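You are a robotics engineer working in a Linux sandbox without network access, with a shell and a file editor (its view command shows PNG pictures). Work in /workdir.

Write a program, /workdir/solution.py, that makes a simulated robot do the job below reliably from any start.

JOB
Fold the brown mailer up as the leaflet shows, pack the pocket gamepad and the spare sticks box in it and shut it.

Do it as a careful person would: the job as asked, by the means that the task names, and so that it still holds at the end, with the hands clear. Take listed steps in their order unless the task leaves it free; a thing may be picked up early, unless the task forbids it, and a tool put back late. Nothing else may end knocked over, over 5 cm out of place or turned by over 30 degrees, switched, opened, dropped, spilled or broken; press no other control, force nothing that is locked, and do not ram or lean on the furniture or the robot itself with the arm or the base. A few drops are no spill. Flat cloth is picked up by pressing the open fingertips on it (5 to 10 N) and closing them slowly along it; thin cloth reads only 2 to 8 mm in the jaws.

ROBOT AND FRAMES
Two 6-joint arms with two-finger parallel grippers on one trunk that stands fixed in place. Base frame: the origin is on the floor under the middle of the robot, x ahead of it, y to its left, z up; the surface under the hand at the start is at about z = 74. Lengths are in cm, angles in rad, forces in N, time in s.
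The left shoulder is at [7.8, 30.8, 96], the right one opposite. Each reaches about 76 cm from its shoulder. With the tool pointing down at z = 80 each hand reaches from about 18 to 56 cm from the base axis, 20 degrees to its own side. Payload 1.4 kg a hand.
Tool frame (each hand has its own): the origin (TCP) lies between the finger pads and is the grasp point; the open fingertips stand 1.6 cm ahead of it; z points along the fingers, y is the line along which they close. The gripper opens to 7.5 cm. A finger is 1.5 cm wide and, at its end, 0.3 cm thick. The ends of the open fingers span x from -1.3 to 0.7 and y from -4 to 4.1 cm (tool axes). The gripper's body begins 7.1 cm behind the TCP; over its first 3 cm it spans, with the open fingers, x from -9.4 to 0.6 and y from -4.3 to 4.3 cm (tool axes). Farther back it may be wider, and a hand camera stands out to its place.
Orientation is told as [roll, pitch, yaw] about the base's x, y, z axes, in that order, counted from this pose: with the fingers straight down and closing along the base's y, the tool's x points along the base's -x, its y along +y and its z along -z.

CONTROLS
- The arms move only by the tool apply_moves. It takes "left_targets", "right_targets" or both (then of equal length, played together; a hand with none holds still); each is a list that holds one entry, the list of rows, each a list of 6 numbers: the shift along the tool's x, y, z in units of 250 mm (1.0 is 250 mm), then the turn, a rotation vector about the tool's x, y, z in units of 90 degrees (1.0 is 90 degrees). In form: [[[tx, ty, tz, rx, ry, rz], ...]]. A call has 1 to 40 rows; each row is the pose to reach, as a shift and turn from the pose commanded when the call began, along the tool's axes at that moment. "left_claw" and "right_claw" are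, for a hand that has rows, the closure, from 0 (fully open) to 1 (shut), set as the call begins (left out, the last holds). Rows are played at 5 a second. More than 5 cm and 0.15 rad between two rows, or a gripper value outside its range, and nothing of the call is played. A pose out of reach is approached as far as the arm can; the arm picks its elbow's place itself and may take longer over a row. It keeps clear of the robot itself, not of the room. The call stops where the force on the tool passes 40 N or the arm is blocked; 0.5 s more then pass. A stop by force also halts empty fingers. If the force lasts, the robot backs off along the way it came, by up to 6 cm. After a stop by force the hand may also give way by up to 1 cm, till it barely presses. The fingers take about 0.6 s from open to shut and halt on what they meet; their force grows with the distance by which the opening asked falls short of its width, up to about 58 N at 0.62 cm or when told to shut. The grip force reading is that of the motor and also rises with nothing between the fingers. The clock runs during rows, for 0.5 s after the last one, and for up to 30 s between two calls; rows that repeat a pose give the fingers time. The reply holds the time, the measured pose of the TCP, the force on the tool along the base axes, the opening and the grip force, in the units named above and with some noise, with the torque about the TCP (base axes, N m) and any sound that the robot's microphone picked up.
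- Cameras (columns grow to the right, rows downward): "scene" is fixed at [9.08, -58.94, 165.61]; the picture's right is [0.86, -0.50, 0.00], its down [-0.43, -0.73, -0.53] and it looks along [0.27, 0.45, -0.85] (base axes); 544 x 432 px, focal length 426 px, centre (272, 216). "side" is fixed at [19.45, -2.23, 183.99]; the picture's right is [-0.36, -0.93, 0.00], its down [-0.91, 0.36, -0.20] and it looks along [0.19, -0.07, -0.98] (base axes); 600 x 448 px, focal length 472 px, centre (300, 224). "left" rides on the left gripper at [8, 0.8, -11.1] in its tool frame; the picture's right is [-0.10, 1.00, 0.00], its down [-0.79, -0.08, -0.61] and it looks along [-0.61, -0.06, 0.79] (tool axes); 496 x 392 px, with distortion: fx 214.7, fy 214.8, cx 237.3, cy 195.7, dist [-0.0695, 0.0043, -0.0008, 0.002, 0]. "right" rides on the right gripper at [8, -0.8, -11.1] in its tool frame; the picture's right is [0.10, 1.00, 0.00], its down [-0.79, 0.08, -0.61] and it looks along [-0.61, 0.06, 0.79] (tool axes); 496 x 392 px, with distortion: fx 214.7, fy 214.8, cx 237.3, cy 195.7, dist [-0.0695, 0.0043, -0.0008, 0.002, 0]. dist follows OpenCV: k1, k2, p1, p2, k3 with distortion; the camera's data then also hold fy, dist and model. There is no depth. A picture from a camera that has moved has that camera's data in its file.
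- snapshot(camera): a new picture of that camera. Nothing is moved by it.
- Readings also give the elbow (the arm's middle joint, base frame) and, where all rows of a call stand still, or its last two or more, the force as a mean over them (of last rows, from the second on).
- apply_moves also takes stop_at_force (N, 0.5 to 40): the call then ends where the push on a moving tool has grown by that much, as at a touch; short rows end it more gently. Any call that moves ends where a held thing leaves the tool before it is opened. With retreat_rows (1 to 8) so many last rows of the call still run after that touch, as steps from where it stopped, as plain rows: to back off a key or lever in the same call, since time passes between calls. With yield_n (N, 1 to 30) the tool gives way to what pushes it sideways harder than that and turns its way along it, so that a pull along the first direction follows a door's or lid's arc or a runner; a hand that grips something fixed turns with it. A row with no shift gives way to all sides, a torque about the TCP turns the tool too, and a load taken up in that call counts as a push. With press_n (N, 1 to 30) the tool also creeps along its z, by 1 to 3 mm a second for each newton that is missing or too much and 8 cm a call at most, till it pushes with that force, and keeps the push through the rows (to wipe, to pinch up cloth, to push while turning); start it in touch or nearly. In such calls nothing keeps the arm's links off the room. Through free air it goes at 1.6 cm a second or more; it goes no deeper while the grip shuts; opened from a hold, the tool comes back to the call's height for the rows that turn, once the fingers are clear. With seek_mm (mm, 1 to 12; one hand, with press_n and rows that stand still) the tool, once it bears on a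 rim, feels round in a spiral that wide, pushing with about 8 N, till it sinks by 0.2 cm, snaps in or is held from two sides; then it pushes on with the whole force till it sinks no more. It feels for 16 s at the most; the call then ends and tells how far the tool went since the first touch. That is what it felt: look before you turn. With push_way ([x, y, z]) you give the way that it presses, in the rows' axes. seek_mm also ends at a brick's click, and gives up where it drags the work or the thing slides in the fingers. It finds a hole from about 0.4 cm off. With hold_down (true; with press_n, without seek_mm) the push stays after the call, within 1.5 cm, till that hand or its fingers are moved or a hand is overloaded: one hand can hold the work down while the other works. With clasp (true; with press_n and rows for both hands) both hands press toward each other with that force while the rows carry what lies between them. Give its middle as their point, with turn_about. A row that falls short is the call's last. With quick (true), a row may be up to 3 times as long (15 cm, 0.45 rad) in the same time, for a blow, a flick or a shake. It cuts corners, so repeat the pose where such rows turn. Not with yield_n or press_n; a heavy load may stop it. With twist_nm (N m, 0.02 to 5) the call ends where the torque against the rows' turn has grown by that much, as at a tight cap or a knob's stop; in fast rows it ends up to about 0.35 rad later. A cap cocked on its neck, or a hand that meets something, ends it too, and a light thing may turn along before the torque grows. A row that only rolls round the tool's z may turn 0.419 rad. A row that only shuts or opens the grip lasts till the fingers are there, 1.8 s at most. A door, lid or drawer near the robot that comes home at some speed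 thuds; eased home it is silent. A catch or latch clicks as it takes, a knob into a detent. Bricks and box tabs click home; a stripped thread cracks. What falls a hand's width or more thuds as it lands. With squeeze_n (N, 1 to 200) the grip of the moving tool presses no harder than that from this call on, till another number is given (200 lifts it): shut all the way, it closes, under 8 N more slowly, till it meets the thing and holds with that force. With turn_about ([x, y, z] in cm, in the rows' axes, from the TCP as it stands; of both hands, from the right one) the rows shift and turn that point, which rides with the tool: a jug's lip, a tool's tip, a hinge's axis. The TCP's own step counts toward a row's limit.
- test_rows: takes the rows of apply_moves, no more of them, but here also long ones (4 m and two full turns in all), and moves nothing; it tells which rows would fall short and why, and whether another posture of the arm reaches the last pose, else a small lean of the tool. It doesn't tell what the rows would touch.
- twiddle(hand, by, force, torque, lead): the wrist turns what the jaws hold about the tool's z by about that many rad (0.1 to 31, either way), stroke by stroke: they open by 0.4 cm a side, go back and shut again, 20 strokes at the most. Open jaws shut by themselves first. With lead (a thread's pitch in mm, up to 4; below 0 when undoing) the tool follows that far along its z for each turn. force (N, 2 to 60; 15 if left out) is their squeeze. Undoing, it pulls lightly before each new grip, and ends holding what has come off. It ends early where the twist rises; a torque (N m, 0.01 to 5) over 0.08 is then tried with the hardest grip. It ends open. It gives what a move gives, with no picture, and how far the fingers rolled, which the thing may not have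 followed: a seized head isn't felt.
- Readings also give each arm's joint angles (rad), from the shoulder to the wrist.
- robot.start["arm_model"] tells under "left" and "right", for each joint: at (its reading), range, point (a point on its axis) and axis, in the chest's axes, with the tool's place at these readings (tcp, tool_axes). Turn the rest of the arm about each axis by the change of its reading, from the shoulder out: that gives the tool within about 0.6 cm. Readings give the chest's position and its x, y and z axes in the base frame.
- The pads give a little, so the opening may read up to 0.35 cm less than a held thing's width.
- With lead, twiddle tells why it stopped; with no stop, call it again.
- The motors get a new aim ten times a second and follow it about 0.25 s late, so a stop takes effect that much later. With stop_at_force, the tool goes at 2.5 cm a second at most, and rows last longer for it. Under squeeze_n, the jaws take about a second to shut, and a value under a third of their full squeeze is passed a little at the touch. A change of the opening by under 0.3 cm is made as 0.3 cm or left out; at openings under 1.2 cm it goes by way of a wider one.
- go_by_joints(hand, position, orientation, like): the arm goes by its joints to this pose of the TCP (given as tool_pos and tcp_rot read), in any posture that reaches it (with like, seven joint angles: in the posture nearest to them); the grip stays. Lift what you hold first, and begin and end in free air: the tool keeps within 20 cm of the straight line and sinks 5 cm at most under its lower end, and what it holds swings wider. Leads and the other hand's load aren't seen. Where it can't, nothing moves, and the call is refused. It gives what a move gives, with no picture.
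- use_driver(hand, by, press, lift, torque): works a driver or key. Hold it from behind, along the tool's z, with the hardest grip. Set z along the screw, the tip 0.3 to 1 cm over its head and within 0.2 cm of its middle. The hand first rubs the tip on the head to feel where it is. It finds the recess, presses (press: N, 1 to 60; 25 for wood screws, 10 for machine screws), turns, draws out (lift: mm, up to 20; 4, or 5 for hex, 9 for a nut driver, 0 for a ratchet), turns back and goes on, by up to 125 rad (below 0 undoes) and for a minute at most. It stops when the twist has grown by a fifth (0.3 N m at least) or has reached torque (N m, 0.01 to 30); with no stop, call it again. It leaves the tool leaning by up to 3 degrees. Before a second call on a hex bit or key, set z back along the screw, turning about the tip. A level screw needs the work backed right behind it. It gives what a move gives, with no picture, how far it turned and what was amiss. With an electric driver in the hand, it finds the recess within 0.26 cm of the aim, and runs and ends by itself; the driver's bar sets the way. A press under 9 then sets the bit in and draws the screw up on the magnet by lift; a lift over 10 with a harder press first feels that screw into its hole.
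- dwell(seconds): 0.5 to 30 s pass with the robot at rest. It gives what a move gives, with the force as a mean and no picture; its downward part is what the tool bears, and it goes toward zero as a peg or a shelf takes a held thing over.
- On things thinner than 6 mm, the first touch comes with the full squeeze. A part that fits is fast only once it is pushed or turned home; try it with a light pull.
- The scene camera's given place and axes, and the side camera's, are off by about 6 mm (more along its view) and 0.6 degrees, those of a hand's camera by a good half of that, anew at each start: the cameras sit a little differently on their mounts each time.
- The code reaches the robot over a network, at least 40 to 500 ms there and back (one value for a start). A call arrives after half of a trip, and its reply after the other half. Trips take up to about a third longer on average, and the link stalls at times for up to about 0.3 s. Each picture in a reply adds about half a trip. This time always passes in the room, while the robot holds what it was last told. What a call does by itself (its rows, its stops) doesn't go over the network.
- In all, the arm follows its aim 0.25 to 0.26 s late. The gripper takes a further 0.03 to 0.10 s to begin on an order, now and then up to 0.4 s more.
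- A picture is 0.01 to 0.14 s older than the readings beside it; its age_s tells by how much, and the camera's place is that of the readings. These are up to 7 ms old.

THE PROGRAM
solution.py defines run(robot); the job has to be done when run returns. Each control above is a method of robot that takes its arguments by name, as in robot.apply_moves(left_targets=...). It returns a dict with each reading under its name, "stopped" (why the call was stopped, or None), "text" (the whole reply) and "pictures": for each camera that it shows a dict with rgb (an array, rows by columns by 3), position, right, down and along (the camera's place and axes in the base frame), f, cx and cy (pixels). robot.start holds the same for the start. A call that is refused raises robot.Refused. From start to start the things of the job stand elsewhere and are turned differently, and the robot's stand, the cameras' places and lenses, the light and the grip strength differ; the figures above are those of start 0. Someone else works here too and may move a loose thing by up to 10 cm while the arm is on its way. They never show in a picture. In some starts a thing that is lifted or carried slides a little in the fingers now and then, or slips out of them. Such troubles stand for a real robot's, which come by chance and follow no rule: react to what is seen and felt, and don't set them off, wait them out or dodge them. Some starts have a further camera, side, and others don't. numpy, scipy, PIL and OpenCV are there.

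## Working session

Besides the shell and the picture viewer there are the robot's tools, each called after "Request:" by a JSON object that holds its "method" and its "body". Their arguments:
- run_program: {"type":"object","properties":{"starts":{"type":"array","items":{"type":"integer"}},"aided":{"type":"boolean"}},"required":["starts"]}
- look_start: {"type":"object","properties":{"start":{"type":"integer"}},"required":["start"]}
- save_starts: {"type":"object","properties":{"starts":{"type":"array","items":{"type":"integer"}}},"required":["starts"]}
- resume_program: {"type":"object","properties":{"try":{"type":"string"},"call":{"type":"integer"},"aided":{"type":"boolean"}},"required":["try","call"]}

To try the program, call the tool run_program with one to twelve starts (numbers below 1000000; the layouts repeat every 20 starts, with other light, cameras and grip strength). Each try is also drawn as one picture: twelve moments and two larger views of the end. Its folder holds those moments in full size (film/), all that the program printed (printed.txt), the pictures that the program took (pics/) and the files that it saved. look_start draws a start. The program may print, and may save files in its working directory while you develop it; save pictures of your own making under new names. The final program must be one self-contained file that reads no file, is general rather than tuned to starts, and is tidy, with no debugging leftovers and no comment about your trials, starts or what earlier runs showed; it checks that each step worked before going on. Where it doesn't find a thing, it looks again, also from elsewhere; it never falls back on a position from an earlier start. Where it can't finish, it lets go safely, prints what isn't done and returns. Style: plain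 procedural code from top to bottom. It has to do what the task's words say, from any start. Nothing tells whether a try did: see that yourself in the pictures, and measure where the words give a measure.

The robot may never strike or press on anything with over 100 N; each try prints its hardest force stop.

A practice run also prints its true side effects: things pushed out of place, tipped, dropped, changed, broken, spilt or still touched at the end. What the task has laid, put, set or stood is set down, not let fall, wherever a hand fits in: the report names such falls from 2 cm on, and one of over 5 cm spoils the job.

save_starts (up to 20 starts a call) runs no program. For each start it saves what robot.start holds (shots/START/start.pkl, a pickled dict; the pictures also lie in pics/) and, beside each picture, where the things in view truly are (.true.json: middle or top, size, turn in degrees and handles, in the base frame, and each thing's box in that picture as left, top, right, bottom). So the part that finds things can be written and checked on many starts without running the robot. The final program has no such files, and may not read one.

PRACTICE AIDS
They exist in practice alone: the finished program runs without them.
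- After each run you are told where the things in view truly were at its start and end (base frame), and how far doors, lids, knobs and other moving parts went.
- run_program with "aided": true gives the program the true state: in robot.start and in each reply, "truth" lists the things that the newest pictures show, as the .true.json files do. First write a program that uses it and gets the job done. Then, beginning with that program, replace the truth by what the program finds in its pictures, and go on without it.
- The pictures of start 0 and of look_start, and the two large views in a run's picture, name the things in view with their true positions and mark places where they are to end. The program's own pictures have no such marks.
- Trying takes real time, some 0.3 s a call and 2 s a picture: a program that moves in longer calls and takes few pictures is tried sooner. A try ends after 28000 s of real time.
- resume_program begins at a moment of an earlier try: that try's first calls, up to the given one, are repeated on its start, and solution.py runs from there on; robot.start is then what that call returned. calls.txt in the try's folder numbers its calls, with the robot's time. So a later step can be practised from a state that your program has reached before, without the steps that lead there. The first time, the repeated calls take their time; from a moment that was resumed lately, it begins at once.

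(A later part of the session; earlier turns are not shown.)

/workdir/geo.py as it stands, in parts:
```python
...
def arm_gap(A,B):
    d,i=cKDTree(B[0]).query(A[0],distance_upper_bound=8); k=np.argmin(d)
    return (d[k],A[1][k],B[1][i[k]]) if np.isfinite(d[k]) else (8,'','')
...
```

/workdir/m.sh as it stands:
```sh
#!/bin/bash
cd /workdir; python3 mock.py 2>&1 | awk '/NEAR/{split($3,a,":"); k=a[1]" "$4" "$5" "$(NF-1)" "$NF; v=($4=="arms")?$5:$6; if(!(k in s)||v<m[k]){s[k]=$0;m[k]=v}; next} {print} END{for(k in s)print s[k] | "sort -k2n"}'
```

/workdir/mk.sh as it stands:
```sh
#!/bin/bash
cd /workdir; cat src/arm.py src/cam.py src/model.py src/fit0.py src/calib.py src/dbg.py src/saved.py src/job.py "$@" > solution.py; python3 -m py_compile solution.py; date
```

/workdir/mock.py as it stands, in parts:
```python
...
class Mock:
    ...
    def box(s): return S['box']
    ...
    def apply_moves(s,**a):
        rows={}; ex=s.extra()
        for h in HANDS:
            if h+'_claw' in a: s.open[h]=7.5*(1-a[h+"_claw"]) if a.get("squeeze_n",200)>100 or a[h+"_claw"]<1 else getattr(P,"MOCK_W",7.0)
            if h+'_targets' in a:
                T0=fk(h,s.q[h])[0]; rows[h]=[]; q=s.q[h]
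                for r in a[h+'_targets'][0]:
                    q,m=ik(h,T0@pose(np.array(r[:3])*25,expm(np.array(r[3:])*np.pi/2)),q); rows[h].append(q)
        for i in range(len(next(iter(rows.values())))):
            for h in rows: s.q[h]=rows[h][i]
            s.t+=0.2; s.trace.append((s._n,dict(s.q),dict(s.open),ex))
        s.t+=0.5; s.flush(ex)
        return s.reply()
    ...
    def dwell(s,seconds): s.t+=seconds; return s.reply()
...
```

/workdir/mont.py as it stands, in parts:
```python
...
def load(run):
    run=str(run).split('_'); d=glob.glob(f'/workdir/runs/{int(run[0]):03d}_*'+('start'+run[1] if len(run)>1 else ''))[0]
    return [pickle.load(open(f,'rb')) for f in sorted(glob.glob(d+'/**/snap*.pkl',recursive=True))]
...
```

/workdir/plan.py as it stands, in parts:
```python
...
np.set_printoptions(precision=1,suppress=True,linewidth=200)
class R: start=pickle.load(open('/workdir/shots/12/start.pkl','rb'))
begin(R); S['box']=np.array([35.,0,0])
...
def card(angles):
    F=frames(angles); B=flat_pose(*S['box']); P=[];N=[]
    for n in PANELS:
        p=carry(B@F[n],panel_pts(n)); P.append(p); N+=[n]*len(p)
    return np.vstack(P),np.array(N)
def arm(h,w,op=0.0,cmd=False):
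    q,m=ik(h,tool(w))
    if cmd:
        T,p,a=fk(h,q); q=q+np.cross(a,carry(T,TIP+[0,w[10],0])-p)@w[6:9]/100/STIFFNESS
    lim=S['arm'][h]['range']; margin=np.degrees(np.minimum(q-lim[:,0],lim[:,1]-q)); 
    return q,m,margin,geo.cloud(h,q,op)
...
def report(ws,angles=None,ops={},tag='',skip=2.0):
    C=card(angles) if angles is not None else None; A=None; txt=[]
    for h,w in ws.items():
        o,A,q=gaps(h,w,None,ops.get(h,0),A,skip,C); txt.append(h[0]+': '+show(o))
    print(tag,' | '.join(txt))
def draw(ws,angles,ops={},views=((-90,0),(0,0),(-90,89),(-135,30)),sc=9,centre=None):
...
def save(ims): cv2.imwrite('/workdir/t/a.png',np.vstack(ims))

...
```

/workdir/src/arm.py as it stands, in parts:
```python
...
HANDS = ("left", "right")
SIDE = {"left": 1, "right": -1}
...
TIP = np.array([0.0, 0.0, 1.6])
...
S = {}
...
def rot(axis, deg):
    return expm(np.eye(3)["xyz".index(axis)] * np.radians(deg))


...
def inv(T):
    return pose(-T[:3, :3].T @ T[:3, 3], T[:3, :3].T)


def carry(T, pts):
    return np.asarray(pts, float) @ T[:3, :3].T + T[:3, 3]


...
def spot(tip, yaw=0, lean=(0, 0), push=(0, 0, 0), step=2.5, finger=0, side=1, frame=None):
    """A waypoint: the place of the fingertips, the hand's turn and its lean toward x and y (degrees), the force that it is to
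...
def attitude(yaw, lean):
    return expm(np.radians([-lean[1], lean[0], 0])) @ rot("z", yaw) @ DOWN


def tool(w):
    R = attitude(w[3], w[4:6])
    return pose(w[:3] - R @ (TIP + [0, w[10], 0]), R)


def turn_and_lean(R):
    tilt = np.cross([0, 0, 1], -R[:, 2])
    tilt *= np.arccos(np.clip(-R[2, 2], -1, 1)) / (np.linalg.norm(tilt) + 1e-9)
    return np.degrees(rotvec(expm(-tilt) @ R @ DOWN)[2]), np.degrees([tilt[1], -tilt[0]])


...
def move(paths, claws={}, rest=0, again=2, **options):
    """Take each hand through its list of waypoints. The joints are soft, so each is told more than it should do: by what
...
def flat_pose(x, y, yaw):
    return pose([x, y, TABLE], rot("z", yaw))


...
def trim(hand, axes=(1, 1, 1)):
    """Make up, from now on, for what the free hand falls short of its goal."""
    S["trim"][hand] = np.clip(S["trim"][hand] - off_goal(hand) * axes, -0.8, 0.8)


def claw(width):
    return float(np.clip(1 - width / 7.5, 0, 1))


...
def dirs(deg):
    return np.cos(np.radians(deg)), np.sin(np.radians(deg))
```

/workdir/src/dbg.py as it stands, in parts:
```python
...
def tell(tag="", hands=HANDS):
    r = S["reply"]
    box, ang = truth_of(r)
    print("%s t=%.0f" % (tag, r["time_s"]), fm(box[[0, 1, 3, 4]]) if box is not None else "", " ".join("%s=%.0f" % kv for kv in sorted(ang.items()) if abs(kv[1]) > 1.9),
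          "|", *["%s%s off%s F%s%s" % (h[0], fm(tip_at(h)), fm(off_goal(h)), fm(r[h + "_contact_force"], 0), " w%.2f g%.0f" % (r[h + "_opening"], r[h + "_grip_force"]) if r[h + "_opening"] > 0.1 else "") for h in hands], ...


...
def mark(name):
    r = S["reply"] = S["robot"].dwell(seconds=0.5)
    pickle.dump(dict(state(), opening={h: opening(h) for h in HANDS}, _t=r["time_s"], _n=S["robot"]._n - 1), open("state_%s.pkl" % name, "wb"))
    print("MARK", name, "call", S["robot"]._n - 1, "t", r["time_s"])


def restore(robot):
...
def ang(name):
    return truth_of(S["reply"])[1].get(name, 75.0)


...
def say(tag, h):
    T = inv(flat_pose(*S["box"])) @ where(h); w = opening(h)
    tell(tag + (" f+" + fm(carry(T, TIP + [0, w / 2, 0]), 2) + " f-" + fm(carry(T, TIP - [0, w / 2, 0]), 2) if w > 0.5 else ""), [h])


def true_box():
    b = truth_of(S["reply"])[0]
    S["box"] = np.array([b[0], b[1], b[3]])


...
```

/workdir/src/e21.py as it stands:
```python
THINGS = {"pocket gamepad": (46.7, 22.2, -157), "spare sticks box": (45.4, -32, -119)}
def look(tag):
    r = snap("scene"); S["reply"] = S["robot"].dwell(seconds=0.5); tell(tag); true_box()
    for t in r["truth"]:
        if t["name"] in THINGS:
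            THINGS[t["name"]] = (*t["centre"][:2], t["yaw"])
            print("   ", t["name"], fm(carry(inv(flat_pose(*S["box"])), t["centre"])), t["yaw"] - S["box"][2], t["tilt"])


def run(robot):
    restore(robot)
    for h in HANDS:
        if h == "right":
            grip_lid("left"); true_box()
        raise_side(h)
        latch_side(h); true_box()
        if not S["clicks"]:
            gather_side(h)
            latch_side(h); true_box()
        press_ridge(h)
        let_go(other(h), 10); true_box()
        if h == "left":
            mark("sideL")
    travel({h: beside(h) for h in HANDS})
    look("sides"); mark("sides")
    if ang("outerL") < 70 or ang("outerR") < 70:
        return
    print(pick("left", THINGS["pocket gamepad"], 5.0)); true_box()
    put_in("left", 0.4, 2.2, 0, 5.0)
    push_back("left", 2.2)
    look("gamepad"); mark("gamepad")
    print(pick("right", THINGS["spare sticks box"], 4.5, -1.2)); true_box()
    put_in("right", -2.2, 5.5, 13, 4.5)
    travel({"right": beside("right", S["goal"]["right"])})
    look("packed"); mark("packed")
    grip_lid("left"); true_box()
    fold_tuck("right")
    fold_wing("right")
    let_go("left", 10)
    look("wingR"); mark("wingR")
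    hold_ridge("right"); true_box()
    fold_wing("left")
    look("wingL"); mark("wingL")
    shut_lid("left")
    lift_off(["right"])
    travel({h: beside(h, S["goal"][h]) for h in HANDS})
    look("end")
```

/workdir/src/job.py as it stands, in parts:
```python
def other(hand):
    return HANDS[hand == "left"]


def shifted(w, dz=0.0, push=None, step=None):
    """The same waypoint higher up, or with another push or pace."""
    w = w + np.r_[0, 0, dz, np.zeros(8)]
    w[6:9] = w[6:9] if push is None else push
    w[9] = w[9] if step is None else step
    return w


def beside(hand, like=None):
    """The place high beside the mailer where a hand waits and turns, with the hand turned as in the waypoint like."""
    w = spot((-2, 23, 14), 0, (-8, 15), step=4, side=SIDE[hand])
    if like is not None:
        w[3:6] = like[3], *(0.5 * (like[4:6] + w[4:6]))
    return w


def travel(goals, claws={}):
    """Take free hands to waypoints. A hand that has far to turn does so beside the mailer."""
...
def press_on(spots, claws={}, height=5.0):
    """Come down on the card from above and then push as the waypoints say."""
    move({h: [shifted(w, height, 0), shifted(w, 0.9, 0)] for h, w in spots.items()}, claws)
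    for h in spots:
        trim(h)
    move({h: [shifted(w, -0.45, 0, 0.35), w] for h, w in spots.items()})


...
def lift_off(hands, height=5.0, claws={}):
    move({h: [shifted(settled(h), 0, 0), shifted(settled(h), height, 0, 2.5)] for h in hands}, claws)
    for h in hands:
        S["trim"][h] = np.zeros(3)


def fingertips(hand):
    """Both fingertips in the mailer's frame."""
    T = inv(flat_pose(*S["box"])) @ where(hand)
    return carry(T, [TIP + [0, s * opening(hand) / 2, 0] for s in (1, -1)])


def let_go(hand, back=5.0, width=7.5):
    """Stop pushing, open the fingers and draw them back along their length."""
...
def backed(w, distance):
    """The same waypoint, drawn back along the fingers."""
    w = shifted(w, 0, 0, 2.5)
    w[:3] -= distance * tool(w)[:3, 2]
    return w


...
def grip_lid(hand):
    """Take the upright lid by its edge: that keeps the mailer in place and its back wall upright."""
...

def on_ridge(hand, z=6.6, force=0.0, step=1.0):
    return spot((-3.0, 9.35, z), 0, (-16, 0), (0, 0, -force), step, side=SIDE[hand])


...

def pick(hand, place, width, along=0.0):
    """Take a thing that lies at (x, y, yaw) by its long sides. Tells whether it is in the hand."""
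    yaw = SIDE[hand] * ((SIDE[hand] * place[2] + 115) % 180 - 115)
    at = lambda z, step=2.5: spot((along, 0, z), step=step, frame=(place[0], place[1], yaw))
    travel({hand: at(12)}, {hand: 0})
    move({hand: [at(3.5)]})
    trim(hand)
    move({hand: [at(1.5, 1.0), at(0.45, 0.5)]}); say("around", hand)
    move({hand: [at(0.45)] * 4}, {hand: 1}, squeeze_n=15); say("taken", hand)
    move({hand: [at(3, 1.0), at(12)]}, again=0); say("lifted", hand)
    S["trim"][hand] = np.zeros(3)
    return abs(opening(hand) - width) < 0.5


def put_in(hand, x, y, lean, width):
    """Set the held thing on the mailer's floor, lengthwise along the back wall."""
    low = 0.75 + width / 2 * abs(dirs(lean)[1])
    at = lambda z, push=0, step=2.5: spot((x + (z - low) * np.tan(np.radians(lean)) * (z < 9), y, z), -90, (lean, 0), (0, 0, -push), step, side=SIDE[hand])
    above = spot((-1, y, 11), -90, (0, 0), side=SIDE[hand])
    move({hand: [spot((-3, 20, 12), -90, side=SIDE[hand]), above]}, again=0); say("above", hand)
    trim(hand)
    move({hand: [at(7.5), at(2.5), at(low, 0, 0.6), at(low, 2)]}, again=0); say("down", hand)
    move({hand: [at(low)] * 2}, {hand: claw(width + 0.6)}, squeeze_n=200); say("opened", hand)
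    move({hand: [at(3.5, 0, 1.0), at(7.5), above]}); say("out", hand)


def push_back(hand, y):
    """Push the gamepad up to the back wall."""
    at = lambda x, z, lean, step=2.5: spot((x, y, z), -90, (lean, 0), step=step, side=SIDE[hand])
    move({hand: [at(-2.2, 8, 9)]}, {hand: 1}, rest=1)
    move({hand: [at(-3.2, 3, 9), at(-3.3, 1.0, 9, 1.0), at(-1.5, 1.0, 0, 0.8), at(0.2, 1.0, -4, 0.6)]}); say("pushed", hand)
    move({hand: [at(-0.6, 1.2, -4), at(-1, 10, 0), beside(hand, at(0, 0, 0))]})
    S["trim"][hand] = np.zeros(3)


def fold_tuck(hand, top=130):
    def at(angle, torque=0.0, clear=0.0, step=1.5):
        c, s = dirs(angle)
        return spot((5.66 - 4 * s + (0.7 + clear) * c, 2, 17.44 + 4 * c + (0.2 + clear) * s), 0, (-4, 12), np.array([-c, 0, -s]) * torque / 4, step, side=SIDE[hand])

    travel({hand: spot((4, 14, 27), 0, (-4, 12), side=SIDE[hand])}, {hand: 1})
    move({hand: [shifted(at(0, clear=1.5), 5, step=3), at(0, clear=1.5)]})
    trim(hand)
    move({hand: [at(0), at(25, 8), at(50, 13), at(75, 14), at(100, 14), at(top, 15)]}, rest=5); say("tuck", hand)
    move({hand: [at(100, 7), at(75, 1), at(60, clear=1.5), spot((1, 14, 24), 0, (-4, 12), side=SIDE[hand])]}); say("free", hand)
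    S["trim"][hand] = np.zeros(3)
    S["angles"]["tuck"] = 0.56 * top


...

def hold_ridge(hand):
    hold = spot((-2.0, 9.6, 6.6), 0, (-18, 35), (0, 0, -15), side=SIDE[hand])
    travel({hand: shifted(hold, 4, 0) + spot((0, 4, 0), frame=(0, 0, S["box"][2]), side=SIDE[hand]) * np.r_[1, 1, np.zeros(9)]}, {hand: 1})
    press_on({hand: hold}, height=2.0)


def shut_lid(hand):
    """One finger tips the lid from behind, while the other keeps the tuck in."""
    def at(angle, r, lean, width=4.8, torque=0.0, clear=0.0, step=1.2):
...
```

```bash
cd /workdir && cat src/arm.py src/cam.py src/model.py src/fit0.py src/calib.py > lib0.py && cat > t/p1.py <<'E'
import sys; sys.path.insert(0,'/workdir')
from plan import *
S['box']=np.array([36.5,0,0])
H=np.array([5.66,0,6.44])
def turned(h,tip,R,push=(0,0,0),step=2.5): return spot(tip,*turn_and_lean(R),push,step,side=SIDE[h])
def wing(h,b,a,lam,u=6.6,d=2.6):
    R=rot('y',b); return turned(h,H+R@([0,8.67,u]+rot('z',a)@[0,d,0]),R@rot('z',a)@attitude(-90,(0,lam)))
def tuck(h,b,t,lam,y=1.5,yaw=-90):
    R=rot('y',b); return turned(h,H+R@([0,y,11]+rot('y',-t)@[0,0,2.3]),R@rot('y',-t)@attitude(yaw,(0,lam)))
base=dict(front=90,back=90,**{k+s:90 for k in('front','back','outer','top','inner') for s in 'LR'})
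ridge=lambda h:spot((-2.0, 9.6, 6.6), 0, (-18, 35), (0, 0, -15), side=SIDE[h])
for tk,lams in ((0,(50,)),(62,(65,75))):
  for b in (0,22):
    for lam in lams:
        for a in (0,45,90,120,145):
            w=wing('left',b,a,lam); report({'left':w,'right':ridge('right')},dict(base,lid=-b,tuck=tk,wingL=a),{'left':0.3},'wing tuck%d b%d lam%d a%d %s'%(tk,b,lam,a,w[3:6]),skip=5)
for lam in (0,25,45):
    for b,t in ((0,0),(20,20),(20,0),(25,60),(35,90),(45,115),(30,110)):
        w=tuck('left',b,t,lam); report({'left':w,'right':ridge('right')},dict(base,lid=-b,tuck=t,wingL=83,wingR=83),{'left':0.3},'tuck lam%d b%d t%d %s'%(lam,b,t,w[3:6]),skip=5)
E
python3 t/p1.py
```

```text
wing tuck0 b0 lam50 a0 [-90.   0.  50.] l: card 1.9 f1+1/wingL | r: card 0.9 f2+1/wingR
wing tuck0 b0 lam50 a45 [-45.  -35.4  35.4] l: card 1.9 f1+1/wingL | r: card 0.9 f2+1/wingR
wing tuck0 b0 lam50 a90 [  0. -50.   0.] l: card 1.9 f1-1/wingL | r: card 0.9 f2+1/wingR
wing tuck0 b0 lam50 a120 [ 30.  -43.3 -25. ] l: card 0.9 f2-1/tuck | r: card 0.9 f2+1/wingR
wing tuck0 b0 lam50 a145 [ 55.  -28.7 -41. ] l: reach 1.3 J5 card -0.1 f2-1/tuck | r: card 0.9 f2+1/wingR arms 2.0 plate/caml
wing tuck0 b22 lam50 a0 [-79.6  16.   51. ] l: reach 2.9 J3 card 1.9 f1+1/wingL | r: 
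wing tuck0 b22 lam50 a45 [-38.1 -16.1  33.3] l: card 1.9 f1+1/wingL | r: 
wing tuck0 b22 lam50 a90 [  0. -28.   0.] l: card 1.9 f1-1/wingL | r: 
wing tuck0 b22 lam50 a120 [ 25.2 -22.6 -23.2] l: card 0.9 f2-1/tuck | r: 
wing tuck0 b22 lam50 a145 [ 46.9 -10.4 -39.1] l: reach 0.0 J3 card 0.3 f2-1/tuck | r: 
wing tuck62 b0 lam65 a0 [-90.   0.  65.] l: card 1.9 f1+1/wingL | r: card 0.9 f2+1/wingR
wing tuck62 b0 lam65 a45 [-45. -46.  46.] l: card 1.9 f1-1/wingL | r: card 0.9 f2+1/wingR
wing tuck62 b0 lam65 a90 [ -0. -65.   0.] l: card 0.9 f1-1/tuck | r: card 0.9 f2+1/wingR
wing tuck62 b0 lam65 a120 [ 30.  -56.3 -32.5] l: card -0.1 f2-1/tuck | r: card 0.9 f2+1/wingR
wing tuck62 b0 lam65 a145 [ 55.  -37.3 -53.2] l: reach 0.0 J3 card -0.1 plate/tuck | r: card 0.9 f2+1/wingR arms 1.0 plate/j6
wing tuck62 b0 lam75 a0 [-90.   0.  75.] l: reach 2.7 J4 card 2.0 f1+1/wingL | r: card 0.9 f2+1/wingR
wing tuck62 b0 lam75 a45 [-45. -53.  53.] l: card 2.0 f1-1/wingL | r: card 0.9 f2+1/wingR
wing tuck62 b0 lam75 a90 [ -0. -75.   0.] l: card 2.0 f1+1/wingL | r: card 0.9 f2+1/wingR
wing tuck62 b0 lam75 a120 [ 30.  -65.  -37.5] l: reach 2.6 J4 card 0.3 f2-1/tuck | r: card 0.9 f2+1/wingR
wing tuck62 b0 lam75 a145 [ 55.  -43.  -61.4] l: reach 0.0 J3 card -0.1 f2+1/tuck | r: card 0.9 f2+1/wingR arms -0.2 plate/j6
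wing tuck62 b22 lam65 a0 [-75.9  11.5  65.9] l: card 1.9 f1+1/wingL | r: 
wing tuck62 b22 lam65 a45 [-35.8 -28.6  42. ] l: card 1.9 f1-1/wingL | r: 
wing tuck62 b22 lam65 a90 [  0. -43.   0.] l: card 0.9 f1-1/tuck | r: 
wing tuck62 b22 lam65 a120 [ 23.6 -36.5 -29.1] l: card -0.1 f2-1/tuck | r: 
wing tuck62 b22 lam65 a145 [ 44.2 -21.6 -49.6] l: reach 0.0 J3 card -0.1 plate/tuck | r: arms 2.6 j6/j6
wing tuck62 b22 lam75 a0 [-73.    7.6  75.7] l: reach 2.4 J4 card 2.0 f1+1/wingL | r: 
wing tuck62 b22 lam75 a45 [-34.1 -37.2  47.4] l: card 2.0 f1-1/wingL | r: 
wing tuck62 b22 lam75 a90 [  0. -53.   0.] l: card 2.0 f1-1/wingL | r: 
wing tuck62 b22 lam75 a120 [ 22.4 -46.  -32.7] l: card 0.3 f2-1/tuck | r: 
wing tuck62 b22 lam75 a145 [ 42.2 -29.6 -56.1] l: reach 0.0 J3 card -0.0 f1-1/tuck | r: arms 0.7 plate/j6
tuck lam0 b0 t0 [-90.   0.   0.] l: reach 0.0 J3 card 1.5 f1+1/tuck | r: card 2.2 f1+1/wingR
tuck lam0 b20 t20 [-90.   0.   0.] l: reach 0.0 J3 card 1.6 f1+1/tuck | r: card 2.6 f2+1/wingR
tuck lam0 b20 t0 [-90.  20.   0.] l: reach -1.9 J3 card 1.5 f1+1/tuck | r: card 2.6 f2+1/wingR
tuck lam0 b25 t60 [-90. -35.   0.] l: card 1.8 f1-1/tuck | r: card 2.7 f2+1/wingR
tuck lam0 b35 t90 [-90. -55.   0.] l: card 1.8 f1-1/tuck | r: card 2.9 f2+1/wingR
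tuck lam0 b45 t115 [-90. -70.   0.] l: card 1.8 f1-1/tuck | r: 
tuck lam0 b30 t110 [-90. -80.   0.] l: card 1.8 f1-1/tuck | r: card 2.8 f2+1/wingR arms 2.9 plate/f2-1
tuck lam25 b0 t0 [-90.   0.  25.] l: card 1.0 f1+1/tuck | r: card 2.2 f1+1/wingR
tuck lam25 b20 t20 [-90.  -0.  25.] l: card 1.0 f1+1/tuck | r: card 2.6 f2+1/wingR
tuck lam25 b20 t0 [-85.5  18.7  25.5] l: reach -0.1 J3 card 0.7 f1+1/tuck | r: card 2.6 f2+1/wingR
tuck lam25 b25 t60 [-98.  -32.6  26.5] l: card 1.0 f1+1/tuck | r: card 2.7 f2+1/wingR
tuck lam25 b35 t90 [-103.2  -51.    29. ] l: card 1.0 f1+1/tuck | r: card 2.9 f2+1/wingR
tuck lam25 b45 t115 [-107.6  -64.4   32. ] l: card 1.0 f1-1/tuck | r: 
tuck lam25 b30 t110 [-111.1  -73.2   34.6] l: card 1.0 f1-1/tuck | r: card 2.8 f2+1/wingR
tuck lam45 b0 t0 [-90.   0.  45.] l: card 0.2 f1+1/tuck | r: card 2.2 f1+1/wingR
tuck lam45 b20 t20 [-90.  -0.  45.] l: card 0.2 f1+1/tuck | r: card 2.6 f2+1/wingR
tuck lam45 b20 t0 [-81.6  15.6  45.8] l: reach 0.2 J3 card 0.2 f1+1/tuck | r: card 2.6 f2+1/wingR
tuck lam45 b25 t60 [-104.9  -27.2   47.4] l: card 0.2 f1+1/tuck | r: card 2.7 f2+1/wingR
tuck lam45 b35 t90 [-114.3  -41.9   51.1] l: card 0.2 f1+1/tuck | r: card 2.9 f2+1/wingR
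tuck lam45 b45 t115 [-122.3  -52.    55.4] l: card 0.2 f1+1/tuck | r: 
tuck lam45 b30 t110 [-128.3  -58.2   59.1] l: reach 1.4 J3 card 0.2 f1+1/tuck | r: card 2.8 f2+1/wingR
```

```bash
cd /workdir && cp src/job.py src/job_v1.py && python3 - <<'E'
s=open('src/job.py').read()
a=s.index('def on_ridge('); b=s.index('def pick(')
s=s[:a]+'''def hold_ridge(hand):
    """Press a side wall's top down level, and stay on it."""
    hold = spot((-3.0, 9.45, 6.6), 0, (-18, 35), (0, 0, -15), side=SIDE[hand])
    travel({hand: spot((-3.0, 11, 9.5), 0, (-18, 35), side=SIDE[hand])}, {hand: 1})
    press_on({hand: hold}, height=1.5); say("ridge", hand)


'''+s[b:]
a=s.index('def fold_tuck(')
s=s[:a]+'''def on_flap(hand, lid, crease, turn, reach, lean, push=(0, 0, 0), step=2.0):
    """A waypoint for holding one of the lid's flaps, in the lid's own axes: crease is a point of the flap's crease, turn the
    flap's rotation about it, and reach the way from there to the fingertips. lid is the lid's angle."""
    R = rot("y", -lid)
    yaw, lean = turn_and_lean(R @ turn @ attitude(-90, (0, lean)))
    return spot([5.66, 0, 6.44] + R @ (crease + turn @ reach), yaw, lean, R @ push, step, side=SIDE[hand])


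def fold_wing(hand, top=146):
    """Take a wing by its faces and turn it about its crease."""
    at = lambda angle: on_flap(hand, -np.interp(angle, [60, 146], [0, 8]), (0, 8.67, 6.6), rot("z", angle), (0, 2.7, 0), 54)
    travel({hand: backed(at(0), 6)}, {hand: claw(5)})
    trim(hand)
    move({hand: [at(0)]})
    move({hand: [at(0)] * 3}, {hand: 1}, squeeze_n=200); say("wing held", hand)
    move({hand: [at(a) for a in np.linspace(0, top, 15)[1:8]]}); say("73", hand)
    move({hand: [at(a) for a in np.linspace(0, top, 15)[8:]]}, rest=10); say("wing", hand)
    move({hand: [at(a) for a in np.linspace(top, 85, 7)[1:]]}); say("back", hand)
    let_go(hand, 6, 2.5); say("free", hand)
    S["angles"]["wing" + hand[0].upper()] = 85


def fold_tuck(hand, top=115):
    """Take the tuck by its faces and bend it over. The lid is bent back with that, which clears the way into the box."""
    at = lambda lid, angle, push=0: on_flap(hand, lid, (0, 1.5, 11), rot("y", -angle), (0, 0, 2.3), 22, (push, 0, -push))
    travel({hand: spot((5.66, 14, 20.5), -90, (0, 22), side=SIDE[hand])}, {hand: 0})
    trim(hand)
    move({hand: [shifted(at(0, 0), 0.7), at(0, 0)]})
    move({hand: [at(0, 0)] * 3}, {hand: 1}, squeeze_n=200); say("tuck held", hand)
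    move({hand: [at(-5, 12, 1), at(-10, 25, 2), at(-16, 40, 2.5), at(-22, 55, 2.5)]}); say("55", hand)
    move({hand: [at(-29, 72, 2.5), at(-35, 90, 2.5), at(-39, 103, 2.5), at(-43, top, 2.5)]}, rest=2); say("tuck", hand)
    move({hand: [at(-37, 98, 1.5), at(-31, 81, 0.7), at(-25, 64)]}); say("back", hand)
    let_go(hand, 6, 3.5); say("free", hand)
    S["angles"].update(lid=-24, tuck=64)


def shut_lid(hand):
    """One finger folds the tuck in while the other, behind the lid, tips the lid."""
    def at(lid, tuck, lean, force=0.0, clear=0.0, step=1.2):
        along = min(4.8 * dirs(lid + lean)[0] / dirs(tuck)[1], 4.2) if lid > 0 else 4.0
        tip = [5.66, 0.5, 6.44] + rot("y", -lid) @ ([0, 0, 11] + rot("y", -tuck) @ [0.15, 0, along]) + [0, 0, clear]
        return spot(tip, -90, (lean, 0), (0, 0, -force), step, -2.4, SIDE[hand])

    def on_top(lid, reach, lean, force):
        return spot([5.66, 0.5, 6.44] + rot("y", -lid) @ [0.15, 0, reach], -90, (lean, 0), (0, 0, -force), 1.2, 3.7, SIDE[hand])

    travel({hand: spot((5, 14, 22), -90, (-15, 10), side=SIDE[hand])}, {hand: claw(4.8)})
    move({hand: [at(-24, 64, -18, clear=2.0, step=3)]})
    trim(hand); say("over", hand)
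    for lid, tuck, lean, force in ((-24, 64, -18, 0), (-8, 75, -5, 1.5), (10, 90, 8, 3), (25, 105, 10, 4), (37, 110, 5, 4.5), (48, 112, -2, 5), (59, 112, -11, 5), (68, 112, -14, 5)):
        S["angles"].update(lid=lid, tuck=tuck)
        move({hand: [at(lid, tuck, lean, force)]}); say("%d" % lid, hand)
        if lid == 48:
            mark("48")
    w = S["goal"][hand]
    S["goal"][hand] = np.r_[carry(tool(w), TIP + [0, SIDE[hand] * 2.4, 0]), w[3:10], SIDE[hand] * 2.4]
    move({hand: [on_top(70, 6, -8, 4)]}, {hand: claw(7.4)}); say("opened", hand)
    S["angles"].update(lid=90, tuck=90)
    move({hand: [on_top(79, 6.2, 8, 5), on_top(90, 6.5, 12, 6)]}, rest=2); say("shut", hand)
    move({hand: [on_top(90, 6.5, 12, 11)]}, rest=15); say("held", hand)
    lift_off([hand]); say("free", hand)
'''
s=s.replace("lean, width):\n    \"\"\"Set the held","lean, width):\n    \"\"\"Set the held")
open('src/job.py','w').write(s)
s=open('src/e21.py').read()
a=s.index('def run(')
s=s[:a]+'''def run(robot):
    restore(robot)
    hold_ridge("right"); true_box()
    fold_wing("left")
    travel({"left": beside("left")})
    lift_off(["right"]); true_box()
    hold_ridge("left"); true_box()
    fold_wing("right"); true_box()
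    mark("wings")
    fold_tuck("right")
    lift_off(["left"])
    travel({h: beside(h, S["goal"][h]) for h in HANDS})
    look("tuck"); mark("tuck")
    if ang("tuck") < 40 or ang("wingL") < 60 or ang("wingR") < 60:
        return
    globals()["MOCK_W"] = 5.0
    print(pick("left", THINGS["pocket gamepad"], 5.0)); true_box()
    put_in("left", 0.4, 2.0, -3, 5.0); true_box()
    push_back("left", 2.0)
    look("gamepad"); mark("gamepad")
    globals()["MOCK_W"] = 4.5
    print(pick("right", THINGS["spare sticks box"], 4.5, -1.2)); true_box()
    put_in("right", -2.2, 5.2, 17, 4.5)
    travel({"right": beside("right", S["goal"]["right"])})
    look("packed"); mark("packed")
    hold_ridge("left"); true_box()
    shut_lid("right")
    lift_off(["left"])
    travel({h: beside(h, S["goal"][h]) for h in HANDS})
    look("end")
    S["reply"] = robot.dwell(seconds=5); tell("later")
'''
open('src/e22.py','w').write(s)
E
sed -i 's/getattr(P,"MOCK_W",7.0)/getattr(P,"MOCK_W",7.0)/' mock.py; ./mk.sh src/e22.py && ./m.sh
```

```text
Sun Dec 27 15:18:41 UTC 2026
mock ok: time 185 calls 91
  NEAR 7 fold_wing:948<run:1011 left card 0.3 f1-1 wingL
  NEAR 8 fold_wing:949<run:1011 left card 0.2 f1+1 wingL
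  NEAR 9 fold_wing:950<run:1011 left card 0.0 f1-1 tuck
  NEAR 10 fold_wing:951<run:1011 left card 0.1 f2-1 tuck
  NEAR 17 press_on:620<hold_ridge:896 left trunk 0.0 caml
  NEAR 18 travel:612<fold_wing:945 left trunk 0.0 caml
  NEAR 19 fold_wing:947<run:1015 left trunk 0.0 caml
  NEAR 21 fold_wing:949<run:1015 right card 0.1 f1-1 wingR
  NEAR 22 fold_wing:950<run:1015 right card 0.0 plate tuck
  NEAR 23 fold_wing:951<run:1015 right card 0.0 f2+1 tuck
  NEAR 24 let_go:645<fold_wing:952 left trunk 0.0 caml
  NEAR 28 fold_tuck:961<run:1017 left trunk 0.0 caml
  NEAR 29 fold_tuck:962<run:1017 right card 0.1 f1+1 tuck
  NEAR 31 fold_tuck:964<run:1017 right card 0.0 f2-1 tuck
  NEAR 32 fold_tuck:965<run:1017 right card 0.0 f1-1 tuck
  NEAR 33 let_go:645<fold_tuck:966 right card 0.1 f1+1 tuck
  NEAR 35 lift_off:629<run:1018 left trunk 0.0 caml
  NEAR 46 put_in:920<run:1025 left card 0.3 j6 wingR
  NEAR 50 push_back:929<run:1026 left card 0.1 j6 wingR
  NEAR 61 put_in:920<run:1030 right card 0.0 j6 tuck
  NEAR 72 shut_lid:981<run:1034 left trunk 0.0 caml
  NEAR 80 shut_lid:985<run:1034 arms 1.7 j6 j6
  NEAR 82 shut_lid:990<run:1034 arms 2.0 j6 j6
  NEAR 83 shut_lid:992<run:1034 arms 1.4 j6 j6
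  NEAR 86 lift_off:629<run:1035 cmd arms 1.1 plate f2-1
```

```bash
cd /workdir && python3 - <<'E'
s=open('src/job.py').read()
a=s.index('def hold_ridge('); b=s.index('def pick(')
s=s[:a]+'''def hold_ridge(hand):
    """Press a side wall's top down level, and stay on it."""
    hold = spot((-2.8, 9.05, 7.05), -90, (-4, 50), (0, 0, -15), side=SIDE[hand])
    travel({hand: spot((-2.8, 12, 10), -90, (-4, 50), side=SIDE[hand])}, {hand: 1})
    press_on({hand: hold}, height=1.5); say("ridge", hand)


def lean_lid(hand):
    """Bend the held lid back, out of the way of what is to be packed."""
    at = lambda lid, push: on_flap(hand, lid, (0, 7.8, 5.06), np.eye(3), (0, 0, 0), 55, rot("y", lid) @ push, 0.8)
    move({hand: [at(0, (0, 0, -12)), at(-20, (-2, 0, -13)), at(-42, (-2.5, 0, -13))]}, rest=3); say("leant", hand)
    move({hand: [at(-24, (0, 0, -7))]}); say("eased", hand)
    S["angles"]["lid"] = -24


'''+s[b:]
s=s.replace('''on_flap(hand, -np.interp(angle, [60, 146], [0, 8]), (0, 8.67, 6.6), rot("z", angle), (0, 2.7, 0), 54)''',
 '''on_flap(hand, -16, (0, 8.67, 6.6), rot("z", angle), (0, 2.9, 0), 57)''')
s=s.replace('''    travel({hand: spot((5.66, 14, 20.5), -90, (0, 22), side=SIDE[hand])}, {hand: 0})
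    trim(hand)
    move({hand: [shifted(at(0, 0), 0.7), at(0, 0)]})
    move({hand: [at(0, 0)] * 3}, {hand: 1}, squeeze_n=200); say("tuck held", hand)
    move({hand: [at(-5, 12, 1), at(-10, 25, 2), at(-16, 40, 2.5), at(-22, 55, 2.5)]}); say("55", hand)
    move({hand: [at(-29, 72, 2.5), at(-35, 90, 2.5), at(-39, 103, 2.5), at(-43, top, 2.5)]}, rest=2); say("tuck", hand)''',
'''    travel({hand: spot((9.3, 13, 20), -90, (-6, 22), side=SIDE[hand])}, {hand: 0})
    trim(hand)
    move({hand: [shifted(at(-20, 26), 0.7), at(-20, 26)]})
    move({hand: [at(-20, 26, 1)] * 3}, {hand: 1}, squeeze_n=200); say("tuck held", hand)
    move({hand: [at(-23, 42, 1.5), at(-27, 58, 2)]}); say("58", hand)
    move({hand: [at(-31, 74, 2.3), at(-35, 90, 2.5), at(-39, 103, 2.5), at(-43, top, 2.5)]}, rest=2); say("tuck", hand)''')
s=s.replace('''        if lid == 48:
            mark("48")''','''        if lid == 25:
            lift_off([other(hand)], 2.0)
            move({other(hand): [beside(other(hand), S["goal"][other(hand)])]}); mark("25")''')
open('src/job.py','w').write(s)
s=open('src/e21.py').read()
a=s.index('def run(')
s=s[:a]+'''def run(robot):
    restore(robot)
    grip_lid("left"); true_box()
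    lean_lid("left"); true_box()
    globals()["MOCK_W"] = 4.5
    print(pick("right", THINGS["spare sticks box"], 4.5)); true_box()
    put_in("right", 0.5, 4.0, 0, 4.5); true_box()
    push_back("right", 4.0, 4.5)
    let_go("left", 10)
    look("sticks"); mark("sticks")
    globals()["MOCK_W"] = 5.0
    print(pick("left", THINGS["pocket gamepad"], 5.0)); true_box()
    put_in("left", -2.1, 1.8, 17, 5.0)
    travel({"left": beside("left", S["goal"]["left"])})
    look("packed"); mark("packed")
    hold_ridge("right"); true_box()
    fold_wing("left")
    travel({"left": beside("left", spot((0, 0, 0), -90, (0, 50)))})
    lift_off(["right"], 3); true_box()
    hold_ridge("left"); true_box()
    fold_wing("right"); true_box()
    mark("wings")
    fold_tuck("right"); true_box()
    mark("tuck")
    shut_lid("right")
    travel({h: beside(h, S["goal"][h]) for h in HANDS})
    look("end")
    S["reply"] = robot.dwell(seconds=5); tell("later")
'''
open('src/e22.py','w').write(s)
s=open('src/job.py').read()
s=s.replace('''def push_back(hand, y):
    """Push the gamepad up to the back wall."""''','''def push_back(hand, y, width):
    """Push the thing that lies on the mailer's floor up to the back wall."""''')
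s=s.replace("at(0.2, 1.0, -4, 0.6)]","at(5.5 - width, 1.0, -4, 0.6)]")
open('src/job.py','w').write(s)
E
./mk.sh src/e22.py && ./m.sh
```

```text
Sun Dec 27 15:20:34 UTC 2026
mock ok: time 189 calls 95
  NEAR 5 grip_lid:826<run:1019 left card 0.1 f1+1 wingL
  NEAR 7 lean_lid:902<run:1020 left card 0.1 f1-1 wingL
  NEAR 9 travel:612<pick:911 left card 0.1 f1-1 wingL
  NEAR 10 pick:912<run:1022 left card 0.1 f1-1 wingL
  NEAR 14 put_in:926<run:1023 left card 0.1 f1-1 wingL
  NEAR 16 put_in:929<run:1023 right card 0.6 f1-1 lid
  NEAR 18 push_back:936<run:1024 left card 0.1 f1-1 wingL
  NEAR 21 let_go:644<run:1025 left card 0.1 f1-1 wingL
  NEAR 33 put_in:928<run:1029 left card 0.1 j6 tuck
  NEAR 45 fold_wing:956<run:1033 left card 0.3 f1+1 wingL
  NEAR 58 fold_wing:956<run:1037 right card 0.4 f1-1 wingR
  NEAR 60 fold_wing:958<run:1037 arms 1.0 f2-1 camr
  NEAR 61 fold_wing:959<run:1037 arms 1.2 f2-1 camr
  NEAR 66 fold_tuck:969<run:1039 right card 0.6 f1-1 tuck
  NEAR 80 lift_off:629<shut_lid:995 arms 0.3 f2+1 f2+1
  NEAR 80 lift_off:629<shut_lid:995 cmd arms 0.0 f2-1 f2+1
```

```bash
cd /workdir && cat > t/p2.py <<'E'
import sys; sys.path.insert(0,'/workdir')
from plan import *
S['box']=np.array([36.5,0,0])
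base=dict(front=90,back=90,**{k+s:90 for k in('front','back','outer','top','inner') for s in 'LR'})
for yb in (0,6,-6):
  S['box'][2]=yb
  for b in (0,24,33):
    for x,lean,w in ((0.3,-5,4.5),(-2.1,17,5),(-2.1,12,5),(2.4,-17,5)):
        out=[]
        for z in (7.5,4,1.2):
            wp=spot((x+(z-1.2)*np.tan(np.radians(lean))*(z<9),1.8,z),-90,(lean,0))
            q,m,mg,A=arm('left',wp,w); C=card(dict(base,lid=-b)); k=np.isin(C[1],['lid','tuck','wingL','wingR'])
            d,a,bb=geo.arm_gap(A,(C[0][k],C[1][k])); out.append('%.1f %s/%s'%(d,a,bb))
        P=carry(inv(flat_pose(*S['box'])),A[0][A[1]=='j6'])
        print(yb,b,x,lean,out,P.min(0),P.max(0))
save([draw({'left':spot((-2.1,1.8,1.2),-90,(17,0))},dict(base,lid=-24),{'left':5})])
E
python3 t/p2.py
```

```text
0 0 0.3 -5 ['1.4 j6/tuck', '0.1 j6/tuck', '0.1 j6/tuck'] [ -1.2 -11.   16.6] [ 6.7 -3.2 22.9]
0 0 -2.1 17 ['0.0 f2+1/lid', '0.0 f2+1/lid', '0.1 j6/lid'] [  3.6 -10.6  13.9] [11.4 -2.8 20.8]
0 0 -2.1 12 ['0.1 f2+1/lid', '0.1 j6/tuck', '0.1 j6/tuck'] [  2.  -10.8  14.8] [ 9.8 -3.  21.5]
0 0 2.4 -17 ['2.4 f2+1/lid', '1.3 f2+1/lid', '0.5 f2+1/lid'] [ -3.  -11.   16.4] [ 4.8 -3.3 23.2]
0 24 0.3 -5 ['3.7 f0+1/lid', '2.9 f1+1/lid', '1.8 f1+1/lid'] [ -1.2 -11.   16.6] [ 6.7 -3.2 22.9]
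0 24 -2.1 17 ['0.1 j6/tuck', '0.1 j6/tuck', '0.0 j6/tuck'] [  3.6 -10.6  13.9] [11.4 -2.8 20.8]
0 24 -2.1 12 ['1.9 j6/tuck', '1.2 j6/tuck', '0.6 j6/lid'] [  2.  -10.8  14.8] [ 9.8 -3.  21.5]
0 24 2.4 -17 ['3.1 f0+1/lid', '1.7 f0+1/lid', '0.8 f1+1/lid'] [ -3.  -11.   16.4] [ 4.8 -3.3 23.2]
0 33 0.3 -5 ['3.7 f0+1/lid', '2.9 f1+1/lid', '1.8 f1+1/lid'] [ -1.2 -11.   16.6] [ 6.7 -3.2 22.9]
0 33 -2.1 17 ['2.2 j6/tuck', '1.3 j6/tuck', '0.5 j6/lid'] [  3.6 -10.6  13.9] [11.4 -2.8 20.8]
0 33 -2.1 12 ['3.7 f0+1/lid', '2.5 f2+1/lid', '1.5 f2+1/lid'] [  2.  -10.8  14.8] [ 9.8 -3.  21.5]
0 33 2.4 -17 ['3.2 f0+1/lid', '1.7 f0+1/lid', '0.8 f1+1/lid'] [ -3.  -11.   16.4] [ 4.8 -3.3 23.2]
6 0 0.3 -5 ['1.8 f2+1/lid', '0.2 j6/tuck', '0.1 j6/tuck'] [ -1.7 -11.3  16.5] [ 6.2 -3.7 22.8]
6 0 -2.1 17 ['0.0 f2+1/lid', '0.0 f2+1/lid', '0.0 neck/tuck'] [  3.2 -11.   14. ] [11.  -3.3 20.9]
6 0 -2.1 12 ['0.1 f2+1/lid', '0.1 j6/tuck', '0.0 j6/wingR'] [  1.5 -11.1  14.9] [ 9.4 -3.4 21.5]
6 0 2.4 -17 ['2.4 f2+1/lid', '1.3 f2+1/lid', '0.5 f2+1/lid'] [ -3.5 -11.3  16.3] [ 4.3 -3.8 23. ]
6 24 0.3 -5 ['3.7 f0+1/lid', '2.9 f1+1/lid', '1.8 f1+1/lid'] [ -1.7 -11.3  16.5] [ 6.2 -3.7 22.8]
6 24 -2.1 17 ['0.2 j6/tuck', '0.1 j6/tuck', '0.0 j6/lid'] [  3.2 -11.   14. ] [11.  -3.3 20.9]
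6 24 -2.1 12 ['2.3 j6/tuck', '1.6 j6/tuck', '1.1 j6/lid'] [  1.5 -11.1  14.9] [ 9.4 -3.4 21.5]
6 24 2.4 -17 ['3.1 f0+1/lid', '1.7 f0+1/lid', '0.8 f1+1/lid'] [ -3.5 -11.3  16.3] [ 4.3 -3.8 23. ]
6 33 0.3 -5 ['3.7 f0+1/lid', '2.9 f1+1/lid', '1.8 f1+1/lid'] [ -1.7 -11.3  16.5] [ 6.2 -3.7 22.8]
6 33 -2.1 17 ['2.5 f2+1/lid', '1.5 f2+1/lid', '0.9 f2+1/lid'] [  3.2 -11.   14. ] [11.  -3.3 20.9]
6 33 -2.1 12 ['3.7 f0+1/lid', '2.5 f2+1/lid', '1.5 f2+1/lid'] [  1.5 -11.1  14.9] [ 9.4 -3.4 21.5]
6 33 2.4 -17 ['3.2 f0+1/lid', '1.7 f0+1/lid', '0.8 f1+1/lid'] [ -3.5 -11.3  16.3] [ 4.3 -3.8 23. ]
-6 0 0.3 -5 ['0.9 j6/tuck', '0.0 j6/tuck', '0.0 j6/lid'] [ -0.7 -10.6  16.6] [ 7.1 -2.7 22.9]
-6 0 -2.1 17 ['0.0 f2+1/lid', '0.0 f2+1/lid', '0.1 j6/tuck'] [  4.  -10.2  13.7] [11.7 -2.4 20.7]
-6 0 -2.1 12 ['0.1 f2+1/lid', '0.1 j6/tuck', '0.1 neck/tuck'] [  2.4 -10.3  14.7] [10.1 -2.5 21.4]
-6 0 2.4 -17 ['2.4 f2+1/lid', '1.3 f2+1/lid', '0.5 f2+1/lid'] [ -2.5 -10.6  16.5] [ 5.2 -2.8 23.4]
-6 24 0.3 -5 ['3.7 f0+1/lid', '2.9 f1+1/lid', '1.8 f1+1/lid'] [ -0.7 -10.6  16.6] [ 7.1 -2.7 22.9]
-6 24 -2.1 17 ['0.1 j6/tuck', '0.0 j6/lid', '0.1 j6/lid'] [  4.  -10.2  13.7] [11.7 -2.4 20.7]
-6 24 -2.1 12 ['1.6 j6/tuck', '0.8 j6/tuck', '0.3 j6/lid'] [  2.4 -10.3  14.7] [10.1 -2.5 21.4]
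-6 24 2.4 -17 ['3.1 f0+1/lid', '1.7 f0+1/lid', '0.8 f1+1/lid'] [ -2.5 -10.6  16.5] [ 5.2 -2.8 23.4]
-6 33 0.3 -5 ['3.7 f0+1/lid', '2.9 f1+1/lid', '1.8 f1+1/lid'] [ -0.7 -10.6  16.6] [ 7.1 -2.7 22.9]
-6 33 -2.1 17 ['1.9 j6/tuck', '1.0 j6/tuck', '0.2 j6/lid'] [  4.  -10.2  13.7] [11.7 -2.4 20.7]
-6 33 -2.1 12 ['3.7 f0+1/lid', '2.5 f2+1/lid', '1.5 f2+1/lid'] [  2.4 -10.3  14.7] [10.1 -2.5 21.4]
-6 33 2.4 -17 ['3.2 f0+1/lid', '1.7 f0+1/lid', '0.8 f1+1/lid'] [ -2.5 -10.6  16.5] [ 5.2 -2.8 23.4]
```

View /workdir/t/a.png

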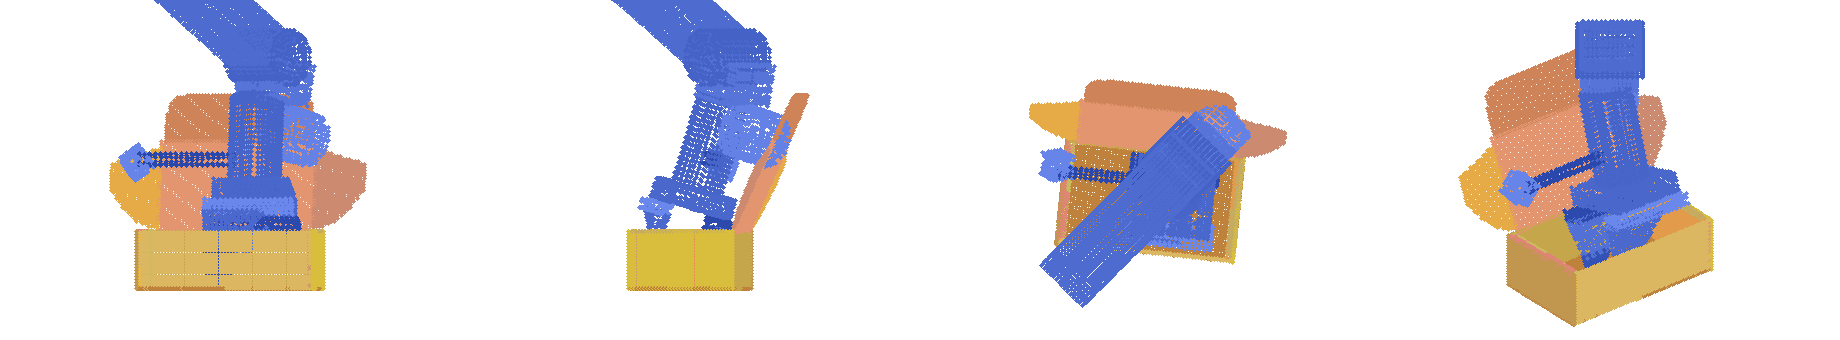

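```bash
cd /workdir && ls shots/12 shots/12/pics; python3 - <<'E'
import json,glob
for f in sorted(glob.glob('/workdir/shots/12/pics/*.true.json'))[:4]:
    d=json.load(open(f)); 
    for t in (d if isinstance(d,list) else d.get('things',d)):
        if 'wall' not in t['name'] and 'ear' not in t['name'] and 'wing' not in t['name']: print(f[-20:],t)
E
```

```text
shots/12:
pics
start.pkl

shots/12/pics:
000_left.json
000_left.png
000_left.true.json
000_right.json
000_right.png
000_right.true.json
000_scene.json
000_scene.png
000_scene.true.json
000_side.json
000_side.png
000_side.true.json
s/000_left.true.json {'name': 'brown mailer', 'centre': [32.8, -0.5, 74.1], 'size': [19.6, 11.3, 0.3], 'yaw': -87.0, 'tilt': 0, 'foot_top_z': [74.0, 74.3], 'box': [54, 36, 206, 142]}
s/000_left.true.json {'name': 'pocket gamepad', 'centre': [43.8, 21.8, 74.8], 'size': [12.0, 5.0, 1.7], 'yaw': -158.0, 'tilt': 0, 'foot_top_z': [74.0, 75.7], 'box': [258, 114, 307, 182]}
s/000_left.true.json {'name': 'brown mailer inside', 'top': [33.2, -0.5, 74.3], 'size': [15.2, 8.6], 'yaw': -87.0}
s/000_left.true.json {'name': 'spare sticks box', 'centre': [45.4, -32.0, 75.0], 'size': [7.0, 4.5, 2.0], 'yaw': -119.0, 'tilt': 0, 'foot_top_z': [74.0, 76.0], 'box': [-1, 168, 42, 200]}
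/000_right.true.json {'name': 'brown mailer', 'centre': [32.8, -0.5, 74.1], 'size': [19.6, 11.3, 0.3], 'yaw': -87.0, 'tilt': 0, 'foot_top_z': [74.0, 74.3], 'box': [287, 30, 460, 131]}
/000_right.true.json {'name': 'pocket gamepad', 'centre': [43.8, 21.8, 74.8], 'size': [12.0, 5.0, 1.7], 'yaw': -158.0, 'tilt': 0, 'foot_top_z': [74.0, 75.7], 'box': [436, 134, 485, 196]}
/000_right.true.json {'name': 'brown mailer inside', 'top': [33.2, -0.5, 74.3], 'size': [15.2, 8.6], 'yaw': -87.0}
/000_right.true.json {'name': 'spare sticks box', 'centre': [45.4, -32.0, 75.0], 'size': [7.0, 4.5, 2.0], 'yaw': -119.0, 'tilt': 0, 'foot_top_z': [74.0, 76.0], 'box': [123, 130, 176, 176]}
/000_scene.true.json {'name': 'brown mailer', 'centre': [32.8, -0.5, 74.1], 'size': [19.6, 11.3, 0.3], 'yaw': -87.0, 'tilt': 0, 'foot_top_z': [74.0, 74.3], 'box': [185, 218, 280, 297]}
/000_scene.true.json {'name': 'pocket gamepad', 'centre': [43.8, 21.8, 74.8], 'size': [12.0, 5.0, 1.7], 'yaw': -158.0, 'tilt': 0, 'foot_top_z': [74.0, 75.7], 'box': [220, 168, 266, 196]}
/000_scene.true.json {'name': 'brown mailer inside', 'top': [33.2, -0.5, 74.3], 'size': [15.2, 8.6], 'yaw': -87.0}
/000_scene.true.json {'name': 'spare sticks box', 'centre': [45.4, -32.0, 75.0], 'size': [7.0, 4.5, 2.0], 'yaw': -119.0, 'tilt': 0, 'foot_top_z': [74.0, 76.0], 'box': [362, 330, 397, 378]}
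s/000_side.true.json {'name': 'brown mailer', 'centre': [32.8, -0.5, 74.1], 'size': [19.6, 11.3, 0.3], 'yaw': -87.0, 'tilt': 0, 'foot_top_z': [74.0, 74.3], 'box': [207, 214, 336, 322]}
s/000_side.true.json {'name': 'pocket gamepad', 'centre': [43.8, 21.8, 74.8], 'size': [12.0, 5.0, 1.7], 'yaw': -158.0, 'tilt': 0, 'foot_top_z': [74.0, 75.7], 'box': [185, 128, 223, 186]}
s/000_side.true.json {'name': 'brown mailer inside', 'top': [33.2, -0.5, 74.3], 'size': [15.2, 8.6], 'yaw': -87.0}
s/000_side.true.json {'name': 'spare sticks box', 'centre': [45.4, -32.0, 75.0], 'size': [7.0, 4.5, 2.0], 'yaw': -119.0, 'tilt': 0, 'foot_top_z': [74.0, 76.0], 'box': [452, 275, 489, 325]}
```

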